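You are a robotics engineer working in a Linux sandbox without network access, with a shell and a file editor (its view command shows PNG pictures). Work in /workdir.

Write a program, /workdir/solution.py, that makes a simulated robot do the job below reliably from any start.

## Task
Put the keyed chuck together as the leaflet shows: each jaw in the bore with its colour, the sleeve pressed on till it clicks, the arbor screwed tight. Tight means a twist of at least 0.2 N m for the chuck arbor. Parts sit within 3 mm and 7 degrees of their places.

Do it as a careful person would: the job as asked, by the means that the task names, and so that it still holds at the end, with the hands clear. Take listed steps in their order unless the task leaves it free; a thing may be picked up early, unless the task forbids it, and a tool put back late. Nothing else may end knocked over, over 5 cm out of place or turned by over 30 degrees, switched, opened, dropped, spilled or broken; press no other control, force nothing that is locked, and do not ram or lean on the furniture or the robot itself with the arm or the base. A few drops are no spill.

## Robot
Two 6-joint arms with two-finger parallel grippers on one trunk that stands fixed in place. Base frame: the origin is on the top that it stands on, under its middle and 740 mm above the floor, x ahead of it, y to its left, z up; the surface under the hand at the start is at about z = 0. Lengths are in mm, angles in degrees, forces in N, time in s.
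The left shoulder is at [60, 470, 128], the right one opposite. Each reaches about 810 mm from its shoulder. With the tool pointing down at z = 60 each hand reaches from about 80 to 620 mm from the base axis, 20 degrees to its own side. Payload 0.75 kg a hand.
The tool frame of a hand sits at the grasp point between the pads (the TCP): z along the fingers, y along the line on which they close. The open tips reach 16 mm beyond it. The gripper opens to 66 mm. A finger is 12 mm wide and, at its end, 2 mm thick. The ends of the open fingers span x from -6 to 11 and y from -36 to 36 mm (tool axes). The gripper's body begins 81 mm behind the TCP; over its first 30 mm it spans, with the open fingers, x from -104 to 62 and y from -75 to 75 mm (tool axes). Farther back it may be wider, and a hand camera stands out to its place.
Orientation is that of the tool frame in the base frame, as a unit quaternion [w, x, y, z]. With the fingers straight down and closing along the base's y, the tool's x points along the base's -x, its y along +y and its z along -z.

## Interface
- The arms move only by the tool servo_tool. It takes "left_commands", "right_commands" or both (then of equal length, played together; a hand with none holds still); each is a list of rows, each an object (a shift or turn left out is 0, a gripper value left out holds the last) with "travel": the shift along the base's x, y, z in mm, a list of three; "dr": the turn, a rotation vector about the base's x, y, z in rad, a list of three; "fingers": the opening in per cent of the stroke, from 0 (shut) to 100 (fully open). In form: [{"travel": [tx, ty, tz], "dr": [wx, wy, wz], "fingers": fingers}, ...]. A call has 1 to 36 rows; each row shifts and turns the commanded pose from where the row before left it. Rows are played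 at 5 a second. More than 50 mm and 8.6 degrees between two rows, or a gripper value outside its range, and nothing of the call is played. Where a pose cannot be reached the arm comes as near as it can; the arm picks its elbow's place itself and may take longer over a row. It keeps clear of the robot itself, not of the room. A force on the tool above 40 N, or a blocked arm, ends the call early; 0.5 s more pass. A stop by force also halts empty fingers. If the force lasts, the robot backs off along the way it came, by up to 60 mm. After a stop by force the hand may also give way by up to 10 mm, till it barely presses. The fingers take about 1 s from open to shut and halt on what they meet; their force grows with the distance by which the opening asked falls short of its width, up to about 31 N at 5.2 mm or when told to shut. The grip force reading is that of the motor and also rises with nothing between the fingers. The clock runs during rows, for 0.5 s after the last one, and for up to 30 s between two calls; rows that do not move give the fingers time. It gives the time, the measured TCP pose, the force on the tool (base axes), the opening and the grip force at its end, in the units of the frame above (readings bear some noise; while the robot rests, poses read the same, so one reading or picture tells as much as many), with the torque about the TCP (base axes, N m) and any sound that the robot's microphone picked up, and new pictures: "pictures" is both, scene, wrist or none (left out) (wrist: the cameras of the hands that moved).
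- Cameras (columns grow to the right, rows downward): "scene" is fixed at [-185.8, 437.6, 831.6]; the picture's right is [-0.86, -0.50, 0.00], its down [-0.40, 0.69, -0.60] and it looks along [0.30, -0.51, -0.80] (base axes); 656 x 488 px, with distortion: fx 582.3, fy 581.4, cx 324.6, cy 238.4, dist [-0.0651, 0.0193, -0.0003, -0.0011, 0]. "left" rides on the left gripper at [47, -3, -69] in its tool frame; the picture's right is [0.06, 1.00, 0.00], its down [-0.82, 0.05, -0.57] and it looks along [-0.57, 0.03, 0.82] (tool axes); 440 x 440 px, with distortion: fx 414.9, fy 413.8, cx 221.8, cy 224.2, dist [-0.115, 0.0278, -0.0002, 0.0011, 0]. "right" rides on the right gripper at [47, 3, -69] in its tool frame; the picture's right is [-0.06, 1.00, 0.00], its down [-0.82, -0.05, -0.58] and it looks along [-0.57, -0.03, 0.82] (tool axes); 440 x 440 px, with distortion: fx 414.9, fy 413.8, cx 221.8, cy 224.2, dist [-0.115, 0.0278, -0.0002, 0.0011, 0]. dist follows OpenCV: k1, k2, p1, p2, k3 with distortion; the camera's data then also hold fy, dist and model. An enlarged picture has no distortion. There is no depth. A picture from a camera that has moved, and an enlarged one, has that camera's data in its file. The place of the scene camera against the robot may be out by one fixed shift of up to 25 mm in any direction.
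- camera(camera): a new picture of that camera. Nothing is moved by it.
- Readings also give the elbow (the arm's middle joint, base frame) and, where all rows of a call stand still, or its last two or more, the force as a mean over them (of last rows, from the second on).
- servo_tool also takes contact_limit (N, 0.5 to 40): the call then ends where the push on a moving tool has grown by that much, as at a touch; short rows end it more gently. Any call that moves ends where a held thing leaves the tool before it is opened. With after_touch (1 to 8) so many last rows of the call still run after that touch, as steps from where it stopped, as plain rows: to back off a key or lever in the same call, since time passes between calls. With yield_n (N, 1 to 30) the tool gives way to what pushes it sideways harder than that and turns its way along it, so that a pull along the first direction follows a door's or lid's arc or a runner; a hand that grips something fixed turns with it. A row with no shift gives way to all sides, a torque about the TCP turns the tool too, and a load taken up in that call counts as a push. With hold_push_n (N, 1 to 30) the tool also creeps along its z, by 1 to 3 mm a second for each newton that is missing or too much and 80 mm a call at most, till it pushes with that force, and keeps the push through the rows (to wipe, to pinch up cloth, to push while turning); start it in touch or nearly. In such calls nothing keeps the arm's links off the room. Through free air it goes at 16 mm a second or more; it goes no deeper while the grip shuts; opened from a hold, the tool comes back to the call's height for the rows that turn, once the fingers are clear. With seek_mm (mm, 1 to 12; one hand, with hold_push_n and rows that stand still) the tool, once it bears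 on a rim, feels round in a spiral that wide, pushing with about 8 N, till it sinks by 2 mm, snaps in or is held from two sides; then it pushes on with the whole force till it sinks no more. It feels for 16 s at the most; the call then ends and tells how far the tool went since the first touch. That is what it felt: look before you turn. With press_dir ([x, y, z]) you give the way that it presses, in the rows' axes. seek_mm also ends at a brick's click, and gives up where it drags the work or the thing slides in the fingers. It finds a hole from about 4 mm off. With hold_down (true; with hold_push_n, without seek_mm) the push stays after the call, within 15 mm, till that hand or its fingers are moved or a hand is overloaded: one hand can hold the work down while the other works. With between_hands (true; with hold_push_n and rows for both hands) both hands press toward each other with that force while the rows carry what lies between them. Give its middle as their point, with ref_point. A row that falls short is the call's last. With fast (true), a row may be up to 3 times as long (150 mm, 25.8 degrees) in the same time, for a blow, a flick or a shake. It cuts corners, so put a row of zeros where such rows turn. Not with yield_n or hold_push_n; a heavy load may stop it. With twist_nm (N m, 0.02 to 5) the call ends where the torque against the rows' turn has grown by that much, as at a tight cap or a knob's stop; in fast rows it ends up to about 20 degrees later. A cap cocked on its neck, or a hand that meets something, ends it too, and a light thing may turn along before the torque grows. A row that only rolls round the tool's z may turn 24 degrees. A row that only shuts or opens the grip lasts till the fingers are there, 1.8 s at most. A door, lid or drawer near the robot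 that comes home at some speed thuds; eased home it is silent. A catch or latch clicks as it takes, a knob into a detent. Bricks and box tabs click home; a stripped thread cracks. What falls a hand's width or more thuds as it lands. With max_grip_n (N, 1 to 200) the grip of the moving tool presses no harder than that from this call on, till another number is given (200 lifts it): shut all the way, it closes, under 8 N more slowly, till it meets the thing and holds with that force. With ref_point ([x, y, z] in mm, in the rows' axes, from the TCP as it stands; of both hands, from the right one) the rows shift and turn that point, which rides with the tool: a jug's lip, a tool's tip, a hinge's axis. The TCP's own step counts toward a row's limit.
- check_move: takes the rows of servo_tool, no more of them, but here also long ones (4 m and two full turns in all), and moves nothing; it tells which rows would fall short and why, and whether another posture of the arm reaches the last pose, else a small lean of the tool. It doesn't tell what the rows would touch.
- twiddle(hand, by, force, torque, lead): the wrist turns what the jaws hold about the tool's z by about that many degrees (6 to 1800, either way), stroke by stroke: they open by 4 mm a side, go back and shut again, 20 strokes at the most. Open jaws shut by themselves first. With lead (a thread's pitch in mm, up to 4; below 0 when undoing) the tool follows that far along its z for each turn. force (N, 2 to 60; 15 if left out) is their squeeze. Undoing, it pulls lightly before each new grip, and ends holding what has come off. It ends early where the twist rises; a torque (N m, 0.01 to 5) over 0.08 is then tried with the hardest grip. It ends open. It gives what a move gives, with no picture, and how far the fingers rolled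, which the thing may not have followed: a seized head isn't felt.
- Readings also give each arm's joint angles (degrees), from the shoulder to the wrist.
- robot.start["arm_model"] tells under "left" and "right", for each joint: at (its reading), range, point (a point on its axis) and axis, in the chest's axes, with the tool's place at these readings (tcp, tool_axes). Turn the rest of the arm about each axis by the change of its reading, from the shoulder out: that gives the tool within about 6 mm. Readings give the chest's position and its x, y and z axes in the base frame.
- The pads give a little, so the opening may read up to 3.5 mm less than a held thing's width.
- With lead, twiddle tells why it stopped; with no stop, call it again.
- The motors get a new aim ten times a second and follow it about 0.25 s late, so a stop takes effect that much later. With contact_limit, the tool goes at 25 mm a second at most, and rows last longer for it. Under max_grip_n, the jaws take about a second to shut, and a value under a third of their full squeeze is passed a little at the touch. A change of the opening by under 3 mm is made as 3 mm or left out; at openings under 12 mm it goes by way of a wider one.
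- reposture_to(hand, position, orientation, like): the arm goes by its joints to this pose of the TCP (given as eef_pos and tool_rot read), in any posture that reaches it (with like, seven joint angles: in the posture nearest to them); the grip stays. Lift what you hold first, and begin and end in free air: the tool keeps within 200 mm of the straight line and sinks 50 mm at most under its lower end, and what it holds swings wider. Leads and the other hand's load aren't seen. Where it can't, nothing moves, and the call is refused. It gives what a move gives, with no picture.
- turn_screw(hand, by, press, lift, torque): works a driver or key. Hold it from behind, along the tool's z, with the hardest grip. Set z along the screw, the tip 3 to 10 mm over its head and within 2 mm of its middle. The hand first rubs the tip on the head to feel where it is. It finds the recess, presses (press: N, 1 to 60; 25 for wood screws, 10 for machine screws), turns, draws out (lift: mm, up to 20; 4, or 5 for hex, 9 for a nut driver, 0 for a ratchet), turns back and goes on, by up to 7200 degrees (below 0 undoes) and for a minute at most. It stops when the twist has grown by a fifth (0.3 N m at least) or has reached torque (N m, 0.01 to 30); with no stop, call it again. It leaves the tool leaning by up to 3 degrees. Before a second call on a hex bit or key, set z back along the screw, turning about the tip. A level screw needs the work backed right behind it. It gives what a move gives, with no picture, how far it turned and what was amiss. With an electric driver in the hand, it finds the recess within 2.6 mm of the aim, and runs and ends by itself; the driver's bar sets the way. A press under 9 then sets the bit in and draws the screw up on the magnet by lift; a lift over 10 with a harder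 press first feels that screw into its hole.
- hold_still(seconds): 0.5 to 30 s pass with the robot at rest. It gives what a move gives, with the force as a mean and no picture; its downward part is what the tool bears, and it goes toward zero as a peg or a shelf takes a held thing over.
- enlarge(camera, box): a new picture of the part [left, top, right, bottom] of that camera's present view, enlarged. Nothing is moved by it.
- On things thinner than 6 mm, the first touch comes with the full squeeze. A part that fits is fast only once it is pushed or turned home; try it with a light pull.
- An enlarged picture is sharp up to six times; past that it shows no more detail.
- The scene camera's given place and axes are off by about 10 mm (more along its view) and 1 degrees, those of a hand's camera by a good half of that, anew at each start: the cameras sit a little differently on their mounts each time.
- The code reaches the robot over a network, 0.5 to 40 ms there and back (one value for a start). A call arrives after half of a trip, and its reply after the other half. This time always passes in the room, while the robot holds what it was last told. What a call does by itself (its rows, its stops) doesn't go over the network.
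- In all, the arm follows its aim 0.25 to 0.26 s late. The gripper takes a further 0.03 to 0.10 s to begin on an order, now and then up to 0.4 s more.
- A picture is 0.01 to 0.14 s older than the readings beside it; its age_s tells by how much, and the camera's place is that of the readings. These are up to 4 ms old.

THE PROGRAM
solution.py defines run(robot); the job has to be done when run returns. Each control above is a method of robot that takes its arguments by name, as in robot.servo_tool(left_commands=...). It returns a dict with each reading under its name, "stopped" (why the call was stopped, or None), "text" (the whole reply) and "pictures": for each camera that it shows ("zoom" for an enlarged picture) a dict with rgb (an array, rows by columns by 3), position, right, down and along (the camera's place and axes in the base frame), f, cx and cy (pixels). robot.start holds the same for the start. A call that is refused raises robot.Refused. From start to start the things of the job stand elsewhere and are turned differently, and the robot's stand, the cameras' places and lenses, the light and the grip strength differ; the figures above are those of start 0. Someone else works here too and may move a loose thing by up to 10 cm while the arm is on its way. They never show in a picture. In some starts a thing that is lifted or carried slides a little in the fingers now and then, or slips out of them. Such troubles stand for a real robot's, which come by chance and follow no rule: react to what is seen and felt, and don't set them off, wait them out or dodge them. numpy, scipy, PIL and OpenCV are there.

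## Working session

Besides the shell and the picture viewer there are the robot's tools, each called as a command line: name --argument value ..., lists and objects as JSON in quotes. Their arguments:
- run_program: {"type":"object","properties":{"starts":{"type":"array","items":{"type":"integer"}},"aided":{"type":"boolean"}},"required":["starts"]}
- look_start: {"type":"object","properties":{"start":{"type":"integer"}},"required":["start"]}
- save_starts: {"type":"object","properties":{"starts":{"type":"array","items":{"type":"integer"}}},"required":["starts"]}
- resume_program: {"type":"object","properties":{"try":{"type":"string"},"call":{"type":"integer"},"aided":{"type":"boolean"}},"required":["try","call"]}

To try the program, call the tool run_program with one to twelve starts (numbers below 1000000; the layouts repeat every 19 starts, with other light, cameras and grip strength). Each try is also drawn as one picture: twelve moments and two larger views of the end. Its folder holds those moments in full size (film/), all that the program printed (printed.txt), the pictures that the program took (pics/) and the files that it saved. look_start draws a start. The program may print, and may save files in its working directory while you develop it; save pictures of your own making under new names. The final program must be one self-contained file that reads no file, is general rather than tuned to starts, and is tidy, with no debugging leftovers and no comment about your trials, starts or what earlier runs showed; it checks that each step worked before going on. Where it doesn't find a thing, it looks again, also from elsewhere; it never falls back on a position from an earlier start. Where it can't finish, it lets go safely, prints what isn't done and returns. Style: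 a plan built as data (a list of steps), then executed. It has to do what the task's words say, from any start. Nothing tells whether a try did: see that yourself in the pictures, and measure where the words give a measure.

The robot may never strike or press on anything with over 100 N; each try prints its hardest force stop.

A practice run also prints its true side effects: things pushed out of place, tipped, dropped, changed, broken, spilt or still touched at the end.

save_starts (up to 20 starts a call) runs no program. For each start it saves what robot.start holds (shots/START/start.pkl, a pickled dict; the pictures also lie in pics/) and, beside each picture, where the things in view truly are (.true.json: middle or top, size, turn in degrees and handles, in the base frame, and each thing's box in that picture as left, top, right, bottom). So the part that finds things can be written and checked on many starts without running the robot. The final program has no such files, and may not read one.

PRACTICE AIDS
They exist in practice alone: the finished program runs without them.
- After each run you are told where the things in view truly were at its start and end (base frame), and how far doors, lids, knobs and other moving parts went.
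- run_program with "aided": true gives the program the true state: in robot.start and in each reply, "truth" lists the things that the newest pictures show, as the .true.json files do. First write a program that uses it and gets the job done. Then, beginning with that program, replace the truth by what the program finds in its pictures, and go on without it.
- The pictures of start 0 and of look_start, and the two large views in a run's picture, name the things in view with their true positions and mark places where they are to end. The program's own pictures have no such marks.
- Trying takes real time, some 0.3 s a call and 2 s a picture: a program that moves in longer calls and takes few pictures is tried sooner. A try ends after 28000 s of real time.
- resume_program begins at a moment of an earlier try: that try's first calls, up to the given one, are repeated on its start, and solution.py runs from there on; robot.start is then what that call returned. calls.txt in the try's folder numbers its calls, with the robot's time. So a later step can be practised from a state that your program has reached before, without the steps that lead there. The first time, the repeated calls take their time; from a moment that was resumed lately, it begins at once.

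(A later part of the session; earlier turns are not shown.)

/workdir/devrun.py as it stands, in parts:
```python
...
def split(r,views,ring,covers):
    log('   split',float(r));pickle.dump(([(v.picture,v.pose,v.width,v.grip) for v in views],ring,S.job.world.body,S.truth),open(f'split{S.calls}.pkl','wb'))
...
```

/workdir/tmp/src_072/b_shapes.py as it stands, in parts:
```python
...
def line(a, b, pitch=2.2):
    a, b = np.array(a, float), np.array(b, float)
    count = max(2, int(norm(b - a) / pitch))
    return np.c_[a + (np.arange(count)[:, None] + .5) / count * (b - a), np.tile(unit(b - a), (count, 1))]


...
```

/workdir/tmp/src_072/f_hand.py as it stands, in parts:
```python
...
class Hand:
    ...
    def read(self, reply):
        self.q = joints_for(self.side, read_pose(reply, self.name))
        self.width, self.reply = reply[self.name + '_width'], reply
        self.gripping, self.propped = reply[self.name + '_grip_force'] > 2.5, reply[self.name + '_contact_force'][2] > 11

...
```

```bash
cd /workdir; cat > wrap.py <<'E'
import tokenize,io,ast,glob,sys
LIM=120
def untuple(src):
    "a, b = x, y on a long line -> two statements (if independent)"
    while True:
        L=src.split('\n');done=True
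        for n in ast.walk(ast.parse(src)):
            if isinstance(n,ast.Assign) and n.lineno==n.end_lineno and len(L[n.lineno-1])>LIM and len(n.targets)==1 and isinstance(n.targets[0],ast.Tuple) and isinstance(n.value,ast.Tuple) and len(n.value.elts)==len(n.targets[0].elts):
                T=[ast.get_source_segment(src,e) for e in n.targets[0].elts];V=[ast.get_source_segment(src,e) for e in n.value.elts];ind=' '*n.col_offset
                best=None
                for k in range(1,len(T)):
                    used={ast.unparse(m) for e in n.value.elts[k:] for m in ast.walk(e) if isinstance(m,(ast.Name,ast.Attribute))}
                    if any(t in used for t in T[:k]): continue
                    a,b=(ind+', '.join(T[s])+' = '+', '.join(V[s]) for s in (slice(0,k),slice(k,None)))
                    if best is None or max(len(a),len(b))<best[0]: best=max(len(a),len(b)),a,b
                if best: L[n.lineno-1:n.lineno]=best[1:];src='\n'.join(L);done=False;break
        if done: return src
def wrap(src):
    skip=set()
    while True:
        L=src.split('\n');long=[i+1 for i,l in enumerate(L) if len(l)>LIM and l not in skip]
        if not long: return src,skip
        row=long[0];line=L[row-1];stack=[];prev=None;c=[]
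        for t in tokenize.generate_tokens(io.StringIO(src).readline):
            if t.start[0]>row: break
            if t.start[0]==row and stack and prev.end[0]==row and t.type not in(tokenize.NL,tokenize.NEWLINE):
                pr=None
                if t.string=='for': pr=-3
                elif t.string in('if','else','and','or'): pr=-1
                elif prev.string==',' and t.string not in')]}': pr=0
                elif t.string in('+','-','&','|') and line[t.end[1]:t.end[1]+1]==' ': pr=3
                elif t.string in('*','@','/') and line[t.end[1]:t.end[1]+1]==' ': pr=6
                if pr is not None:
                    a,b=line[:t.start[1]].rstrip(),' '*stack[-1]+line[t.start[1]:]
                    if len(a)<=LIM and len(b)<=LIM: c.append((len(stack)*8+pr+stack[-1]/8+(LIM-len(a))/14+max(0,18-len(b.strip()))/3,a,b))
            if t.type==tokenize.OP and t.string in'([{': stack.append(t.end[1])
            if t.type==tokenize.OP and t.string in')]}': stack.pop()
            prev=t
        if not c: skip.add(line);continue
        _,a,b=min(c);L[row-1:row]=[a,b];src='\n'.join(L);print(a);print(b)
if __name__=='__main__':
    rest=[]
    for f in sorted(glob.glob('src/[a-h]_*.py')):
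        s=untuple(open(f).read());n,skip=wrap(s);assert ast.dump(ast.parse(s))==ast.dump(ast.parse(n));rest+=[f[4:6]+l for l in skip]
        if len(sys.argv)>1: open(f,'w').write(n)
    print('-----');print('\n'.join(rest))
E
python wrap.py
```

```text
    return np.c_[centre[0] + radius * np.cos(a), centre[1] + radius * np.sin(a), 0 * a + z, -np.sin(a),
                 np.cos(a), 0 * a]
        self.field = (cv2.distanceTransform(1 - mask, cv2.DIST_L2, 5)
                      - cv2.distanceTransform(mask, cv2.DIST_L2, 5)) / 10
        rim = np.vstack([line((*a, 0), (*b, 0), 4)[:, :2] for a, b in zip(self.profile, np.roll(self.profile, 1, 0))
                         if a[0] + b[0]])
    curves = [rectangle(-54, 54, -49.1, 49.1, STAND_TOP, 4), circle(24.35, COLLAR), circle(27.45, FLANGE),
              circle(27.45, 54.1, pitch=4),
    profile = [(0, 19), (24.9, 19), (24.9, 45), (19.6, 45), (19.6, 54.1), (27.45, 54.1), (27.45, FLANGE),
               (24.35, FLANGE),
               (24.35, COLLAR), (7.6, COLLAR), (11.93, 79.6), (11.93, SHOULDER), (7.86, SHOULDER),
               (7.86, SPIGOT), (0, SPIGOT)]
    curves = [circle(4.62, 54, pitch=.9), circle(4.62, 39, pitch=1.1), circle(4.7, 23.8, pitch=1.4),
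              circle(4.6, 8, pitch=1.4)]
    curves += [placed(turn(Z, side * NUT_SPAN / 2), polygon([(r, 0, z) for r, z in NUT_PROFILE], 1))
               for side in (1, -1)]
    curves = [circle(27.2, 37.9, pitch=3), circle(26.25, 39, pitch=3), circle(12.4, 39, pitch=1.5),
              circle(27.2, 0, pitch=6),
    curves = [circle(16, 4.6, pitch=1.5), circle(16, .4, pitch=1.5), circle(9.1, 5), circle(8.3, 4.2), circle(9.1, 0),
              circle(8.3, .8)]
    return Shape(curves, [(16, .4, 16, 4.6)], [solid], (0, 0, 2.5), 17,
                 {'yellow': rings((12.5, 5), (12.5, 0), (16, 2.5), pitch=4)})
    curves = [circle(13, 14, pitch=1.6), circle(13, 30, pitch=1.6), circle(5.2, 66, pitch=1.3),
              circle(6, 65.2, pitch=1.3),
    return np.array([(x, side * y, TIP - depth) for x in (-5.2 - .287 * depth, 5.2 + .228 * depth)
                     for y in (inner, outer)])
        solids.append(Wedge([(Z, near[0]), (-Z, -70 * Z), ((-1, 0, .287), near[0] - .3 * X),
                             ((1, 0, .228), near[2] + .3 * X),
SLEEVE_BOARD = board_shape((-5, 25, 30, 60, 0, 25), [(10, 45)],
                           [Block(40, 56, -48, -32, 0, 16.5), Block(43, 53, -45, -35, 0, 22)])
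        slope = np.stack([((self.project(points + .01 * axis) - uv) * normal).sum(1) / .01 for axis in pose[:3, :3].T],
                         1)
        across, lengthwise = (norm(sample(self.tone, there + way) - sample(self.tone, there - way), axis=1)
                              for way in (normal, along))
    carry = np.kron(np.eye(2), axes.T @ pose[:3, :3]) @ np.block([[np.eye(3), np.zeros((3, 3))],
                                                                  [np.cross(shape.middle, np.eye(3)), np.eye(3)]])
                                     sum(tie @ soft @ g for _, g, soft in terms)
                                     - prior @ step_of(inv(believed) @ pose))
    marks = np.concatenate([view.agreement(edges, pose @ motion(step))
                            for view, edges, step in zip(views, outlines, own)])
    return Match(pose, marks.sum() / (len(marks) + 4), (paint.sum() + .5) / (len(paint) + 1), len(marks),
                 sum(h for h, _, _ in terms))
            far = view.pose[:3, 3] + 150 * unit(np.c_[(pixels - view.centre) / view.focal,
                                                      np.ones(len(pixels))]) @ view.pose[:3, :3].T
            self.levels[index] = np.pad(np.float32(total / (count + .25)) * self.kept,
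                                        ((0, 0), (self.BORDER,) * 2, (self.BORDER,) * 2))
            layers.append((points, itertools.repeat(8 + list(self.views[0].paints).index(paint)),
                           itertools.repeat(weight)))
            for (u, v, k), channel, weight in zip(np.int32(np.round(points / (self.cell, self.cell, self.LEVEL))),
                                                  channels, weights):
                guesses.append((near.max(), shift(*self.grid[distance < 14][cell] - apply(poses[k], shape.middle)[:2],
                                                  0) @ poses[k]))
MASSES = [(1, 1., (15, 0, 190)), (2, .5, (0, 0, 100)), (2, .5, (0, 0, 260)), (4, .4, (0, 0, 40)),
          (5, .7, (-10, 0, 110))]
    first, second = (np.arccos(np.clip((a * a + span * span - b * b) / (2 * a * span), -1, 1))
                     for a, b in ((upper, FOREARM), (FOREARM, upper)))
    return np.degrees(np.stack([-side * swing, first, second - first, -side * twist, np.arccos(m[..., 2, 2]),
                                -side * roll], -1))
    SPREAD = np.array([[3] * 6, [.6] * 6, [.01, .1, .15, .6, .5, .3], [.2, .2, .2, 1.5, 1.5, 1.5],
                       [.6, .6, .6, 5, 5, 5]]).ravel()
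            [*(joints * cause for cause in causes), twists(camera, np.eye(3), shoulder(self.side)), slide,
             np.diag(self.SCALE)])
        doubt = carry @ inv(match.information / 6
                            + np.diag([10, 10, 10, 1e-3, 1e-3, 1e-3])) @ carry.T + np.diag(self.JITTER ** 2)
        index = np.r_[30 * list(self.models).index(sighting.hand) + np.arange(30),
                      60 + 3 * sighting.place + np.arange(3)]
        return sighting.weight @ step_of(inv(camera) @ pose @ inv(sighting.seen)), sighting.weight @ np.c_[-slopes,
                                                                                                           moves], index
        self.sightings = [sighting for sighting in self.sightings if sighting.place != place
                          or norm(self.misfit(sighting)[0]) < 3.5]
    return distinct(view, edges,
                    pose)[2] @ (view.agreement(edges, pose) - .3) + (paint - .6).sum() / 4 if len(edges) else 0
    poses = sum(Chart(views, box, 2 + shape.reach
                      / 200).peaks(shape, [[turn(Z, yaw) for yaw in yaws[k::4]] for k in range(4)], 3, 3), [])
        views = sorted(chart.views, key=lambda view: norm(view.pose[:3, 3] - middle)
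                       - 50 * view.shows(around, []).sum())[:4]
        matches.append(max((fit(views, shape, match.pose, spread, covers, (4, 3, 2, 2))
                            for match in rough[:1 + each // 3]), key=merit))
        'half': ((0, 90, 180, 270),
                 [(leaning(*lean), 0) for lean in (*lattice((20, 38, 160), range(0, 360, 60)), (90, 22), (90, -22))]),
        poses = np.array([turn(axis, lean, tips) @ pose for lean in range(9)
                          for axis in (Y, self.side * -X, -Y, self.side * X)])
            self.read(self.robot.servo_tool(**{self.name + '_commands': rows[first:first + 36]},
                                            pictures='none', **options))
        return self.view_in(self.robot.enlarge(camera=self.name,
                                               box=np.int32([*(middle - half), *(middle + half)]).tolist()), 'zoom')
            for site in sites for pitch in np.arange(180, -180, -step) for depth in depths
            for x in sorted({0, -aside, aside})]
    grasps = [grasp._replace(cost=grasp.cost + 3 * ramp(slant, 22, 4) + 2 * (slant > 48))
              for grasp, slant in zip(grasps, slants)]
    return grasps + grasps_at(askew, 10, (14,), False, 4, aside=3.5,
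                              step=15) + grasps_at(ends, 54, (13.5,), False, 7, aside=3, step=360)
        return [turn(Z, at) @ shift(22.7, 0, 6.5) @ turn(Y, 7 + roll) @ turn(Z, flip) for at in range(-75, 76, 15)
                for flip in (-90, 90)]
    return ([grasp._replace(cost=grasp.cost + 3 * ramp(overhang(grasp.pose), 3.5, 9)) for grasp in final]
            + grasps_at(faces, 10, (12, 14), False, 3)
            + grasps_at(wall(0), 3.8, (13,), False, 1.5, step=10)
            + grasps_at(wall(-15) + wall(15), 4.2, (13,), False, 5, step=12)
    shank = [grasp
             for grasp in grasps_at([shift(0, 0, 42), shift(0, 0, 48)], 12, (11, 13.5), False, 2, aside=0, step=12)
    return grasps_at([shift(0, 0, 22)], 26, (8, 11, 13.5),
                     best=35) + shank + grasps_at(faces, 16, (13.5,), False, 3, step=180)
    return grasps_at([shift(0, 0, 2.5)], 32, (13.5, 15),
                     best=15) + grasps_at(wall, 9.5, (14.5, 16), False, 3, aside=0, play=6)
        return norm(apply(off, self.shape.middle)
                    - self.shape.middle), angle(off[:3, 2], Z) if self.shape.round else gap(off, np.eye(4))[1]
    parts.append(Part('sleeve', 'sleeve', SLEEVE, grasps_at([shift(0, 0, 26)], 55, (9,), best=22),
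                      [shift(0, 0, FLANGE + .5)],
        self.fixed = {'post': (post, np.eye(4)), 'left base': (base, shift(60, 470, 0)),
                      'right base': (base, shift(60, -470, 0))}
        least = [self.clearance(points @ np.swapaxes(some[:, :3, :3], 1, 2) + some[:, None, :3, 3], *skip,
                                zones=zones).min(1)
                return shift(0, 0,
                             held[2, 3] - pose[2, 3]) @ frame(align(pose[:3, 2], Z)[:3, :3] @ pose[:3, :3], pose[:3, 3])
                matches += find_part(chart, part.shape, ways_to_lie(part.shape, rests(part.kind, floors), 12), covers,
                                     merit, 2, 10, near, spread)
            best = max(best, fit(views, part.shape, best.pose @ turn(X, 180, part.shape.middle), LOOSE, covers,
                                 (4, 3, 2, 2)), key=merit)
        return max([best, *(fit(views, part.shape, guess, spread, covers, (4, 3, 2, 2)) for guess, spread in guesses)],
                   key=merit)
    cost = np.where((margin > max(need, -1.4)) & (poses[:, 2, 2] < -.3),
                    6 * ramp(margin, 5, -5) + hand.misgivings(q), NEVER)
    cost[live] += 8 * (world.clearance(sight, part).min(0) < 0) + 12 * ramp(world.room(grips[live],
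                                                                                       hand_points(0)[1], part), 8, 1)
    return [seat
            for seat in part.seats if not any(other.seat is not None and other is not part and other.kind == part.kind
        poses = (np.array([world.body @ seat @ offset @ spin for seat, spin in options])[None]
                 @ holds).reshape(-1, 4, 4)
        cost[live] += pose_costs(world, hand, poses[live] @ shift(0, 0, -back), (width + extra,), part,
                                 *twin, need=need) / 2
            cost += min((seat_costs(world, hand, half, grasps)[0] + [grasp.cost for grasp in grasps]).min()
                        + 12 * (name != half.side)
    holes = [hole for hole in world.holders(part) if part.kind == 'jaw'
             and all(gap(hole, other)[0] > 15 for other in taken)]
        options = [reach_costs(world, hand, hand.held, rest, [hand.grasp._replace(pose=inv(hand.hold))], -1.4)
                   for rest in places]
        cost, grip = min(((cost[0], grips[0]) for cost, grips in options), key=lambda option: option[0],
                         default=(NEVER, None))
                 for grasp, cost,
                 grip in zip(part.grasps, *reach_costs(world, hand, part, part.pose, part.grasps, need))]
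            value = np.minimum(value,
                               (reach + np.tile(own, len(takers)) + (reach + value[:, None]).min(0)).min(1) + detour)
                + pose_costs(world, hand, poses @ shift(0, 0, -25), widths[:1], *skip, need=.2)
                / 2).reshape(len(leans), -1)
            total = np.max([np.roll(cost, -step, 1) for step in steps],
                           0) + bias(azimuths) + extra + (hand.side * hand.pose[1, 3] > 370)
    return hands[name], np.array([grip(azimuth + gone, lean)
                                  for gone in np.linspace(0, sweep, 2 + int(abs(sweep) / 7.5))])
        return np.where(allowed, world.load_room(hand, poses, width),
                        -NEVER), np.r_[0, np.cumsum(np.abs(np.diff(path, axis=0)).max(1))]
        return clear[-1] > -NEVER and (clear >= np.minimum(berth, np.minimum(first + gone / 2,
                                                                             last + (gone[-1] - gone) / 2))).all()
    for berth, back, via in itertools.product((12, 6), (False, True),
                                              ([], [inner], [outer], [outer, inner], [inner, outer])):
    cameras = np.array([shift(target) @ turn(Z, azimuth) @ turn(Y, lean) @ turn(Z, roll - azimuth - 90) @ DOWN
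                        @ shift(0, 0, -distance)
                        for lean in (0, 12, 24, 36, 48) for azimuth in range(0, 360 if lean else 1, 30)
                        for roll in range(0, 360, 30)])
STRETCHES = {'left': (135, 245), 'middle': (135, 0), 'right': (135, -245), 'far left': (350, 390),
             'far right': (350, -390)}
            if missed <= len(hands) / 4 and self.place == place and all(calibration.strain(hand.name) < strain
                                                                        for hand in hands):
        matches = [fit(views, LEAFLET, pose @ shift(x, 0, 0), ((1, 1, 3), 5), slop=(.7, 3))
                   for x in range(-150, 151, 10)]
        board = find_flat(self.overviews(hand.name), shape, (0, 280, *sorted(hand.side * np.array([80, 360]))),
                          [(BODY, self.world.body)])
            match = fit([view], shape,
                        view.slide(shape, calibration.pose(place), 20, scales=np.arange(.96, 1.041, .01)), (1.5, 5))
        match = fit(views, shape, pose, ((.01, .01, 2), (6, 6, 1.5)), covers,
                    guess=views[0].slide(shape, pose, 36, covers))
        self.world.fixed.update({name: (shape, self.calibration.pose(place))
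                                 for name, (shape, place) in self.boards.items()})
        if match is None or match.share < (.45 if match.count > 60
                                           else .6) or match.count < 35 or angle(match.pose[:3, 2], Z) > 12:
            options.append((distance
                            - min(len(view.outline(BODY, world.body, self.body_covers(view, world.body))) / 40, 6), k))
        for known, floors, places, least in (([*world.fixed.values(), (BODY, world.body)], (0, 9), 4, .52),
                                             ([], FLOORS, 12, .27)):
            allowed = world.clearance(np.dstack([chart.grid, np.full(chart.grid.shape[:2], 25)]), JAW_BOARD,
                                      SLEEVE_BOARD, *world.parts) > 4
                matches = find_part(chart, part.shape, ways_to_lie(part.shape, rests(part.kind, floors), 15), covers,
                                    merit, places, 7, allowed)
        for stretch in (None,
                        *sorted(STRETCHES, key=lambda name: norm(np.subtract(STRETCHES[name], (135, part.last_y))))):
        hand = next((hand for hand in self.nearest_hands(part, middle[1])
                     if viewpoint(world, hand, middle, 165, 12) is not None), None)
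        for attempt, nudge in enumerate([*3 * [(0, 0)], (1, 0), (-.5, .9), (-.5, -.9), (-1.4, 0),
                                         (.7, -1.2), (.7, 1.2)]):
            match = max(matches,
                        key=lambda match: quality(match) - (part.kind == 'half') * gap(match.pose, part.pose)[1] / 250)
        distance, degrees = {'jaw': (2.5, 7), 'half': (9, 20), 'sleeve': (11, 6), 'ring': (1.8, 5),
                             'arbor': (10, 7)}[part.kind]
            if not hand.play([hand.joints(goal)], touching=True,
                             push=(push * way, TIP * Z)) or 'snap' in self.sounds[heard:]:
        hand, grips = best_orbit(world, self.hands, world.body @ centre, 12.5, (STROKE, 52),
                                 world.halves(), sweeps, bias)
                match = fit([hand.look()], ARBOR, axis @ shift(0, 0, height), (.3, (2, 2, .7)), world.things(arbor),
                            slop=(.01, .05))
    *(Step(name, Job.install, [name])
      for name in ('red jaw', 'yellow jaw', 'blue jaw', 'first nut half', 'second nut half')),
-----
d_        """How far, in standard deviations all told, an arm's model and its sightings are from what is to be expected."""
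e_    """By how many degrees the slit between two closed nut halves is turned from the ring's y; 0 unless it shows clearly."""
g_    """The pose of the grip that lays its part down in a wished pose, or else right side up, or else as nearly flat as it can."""
g_    """What is known to stand on the table, and the zones round the arms' bases that the robot keeps its hands out of."""
g_    """How far the fingers stand out beyond the end faces of a nut half, with the grip at this pose in the half's frame."""
g_    """A free pose of the grip that shows the target from about this tilt, and from another side than `unlike`; or None."""
h_        """Grips the arbor, turns it along the poses and goes back open; returns whether it resisted, and the turns made."""
h_        """Brings the held part to a pose in the body's frame and looks; returns the body's pose as it shows from there."""
h_        """Pushes on the top of a part on the chuck with both fingertips, ever harder, till it snaps or the force is reached."""
h_        """Moves the held part along a line in short steps, pushing where it is held up; tells whether it got through."""
h_        """Brings the held part onto its seat. If it shifts in the fingers on the way, it is drawn back and presented anew."""
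h_        """Learns the arms' errors from looks at the body by these hands in turn, all over again if the looks do not agree.
h_            if pressed == 2 or part.kind not in ('jaw', 'ring') or part.astray()[1] > 12 or norm((inv(part.seat) @ part.on_body)[:2, 3]) > 3:
h_        """Makes sure of the body from near a pose given in its frame; tells whether it stands where it was thought to."""
h_        """Turns the nut by up to `sweep` and returns that turn, or just closes the fingers to its width, aslant by `offset`.
```

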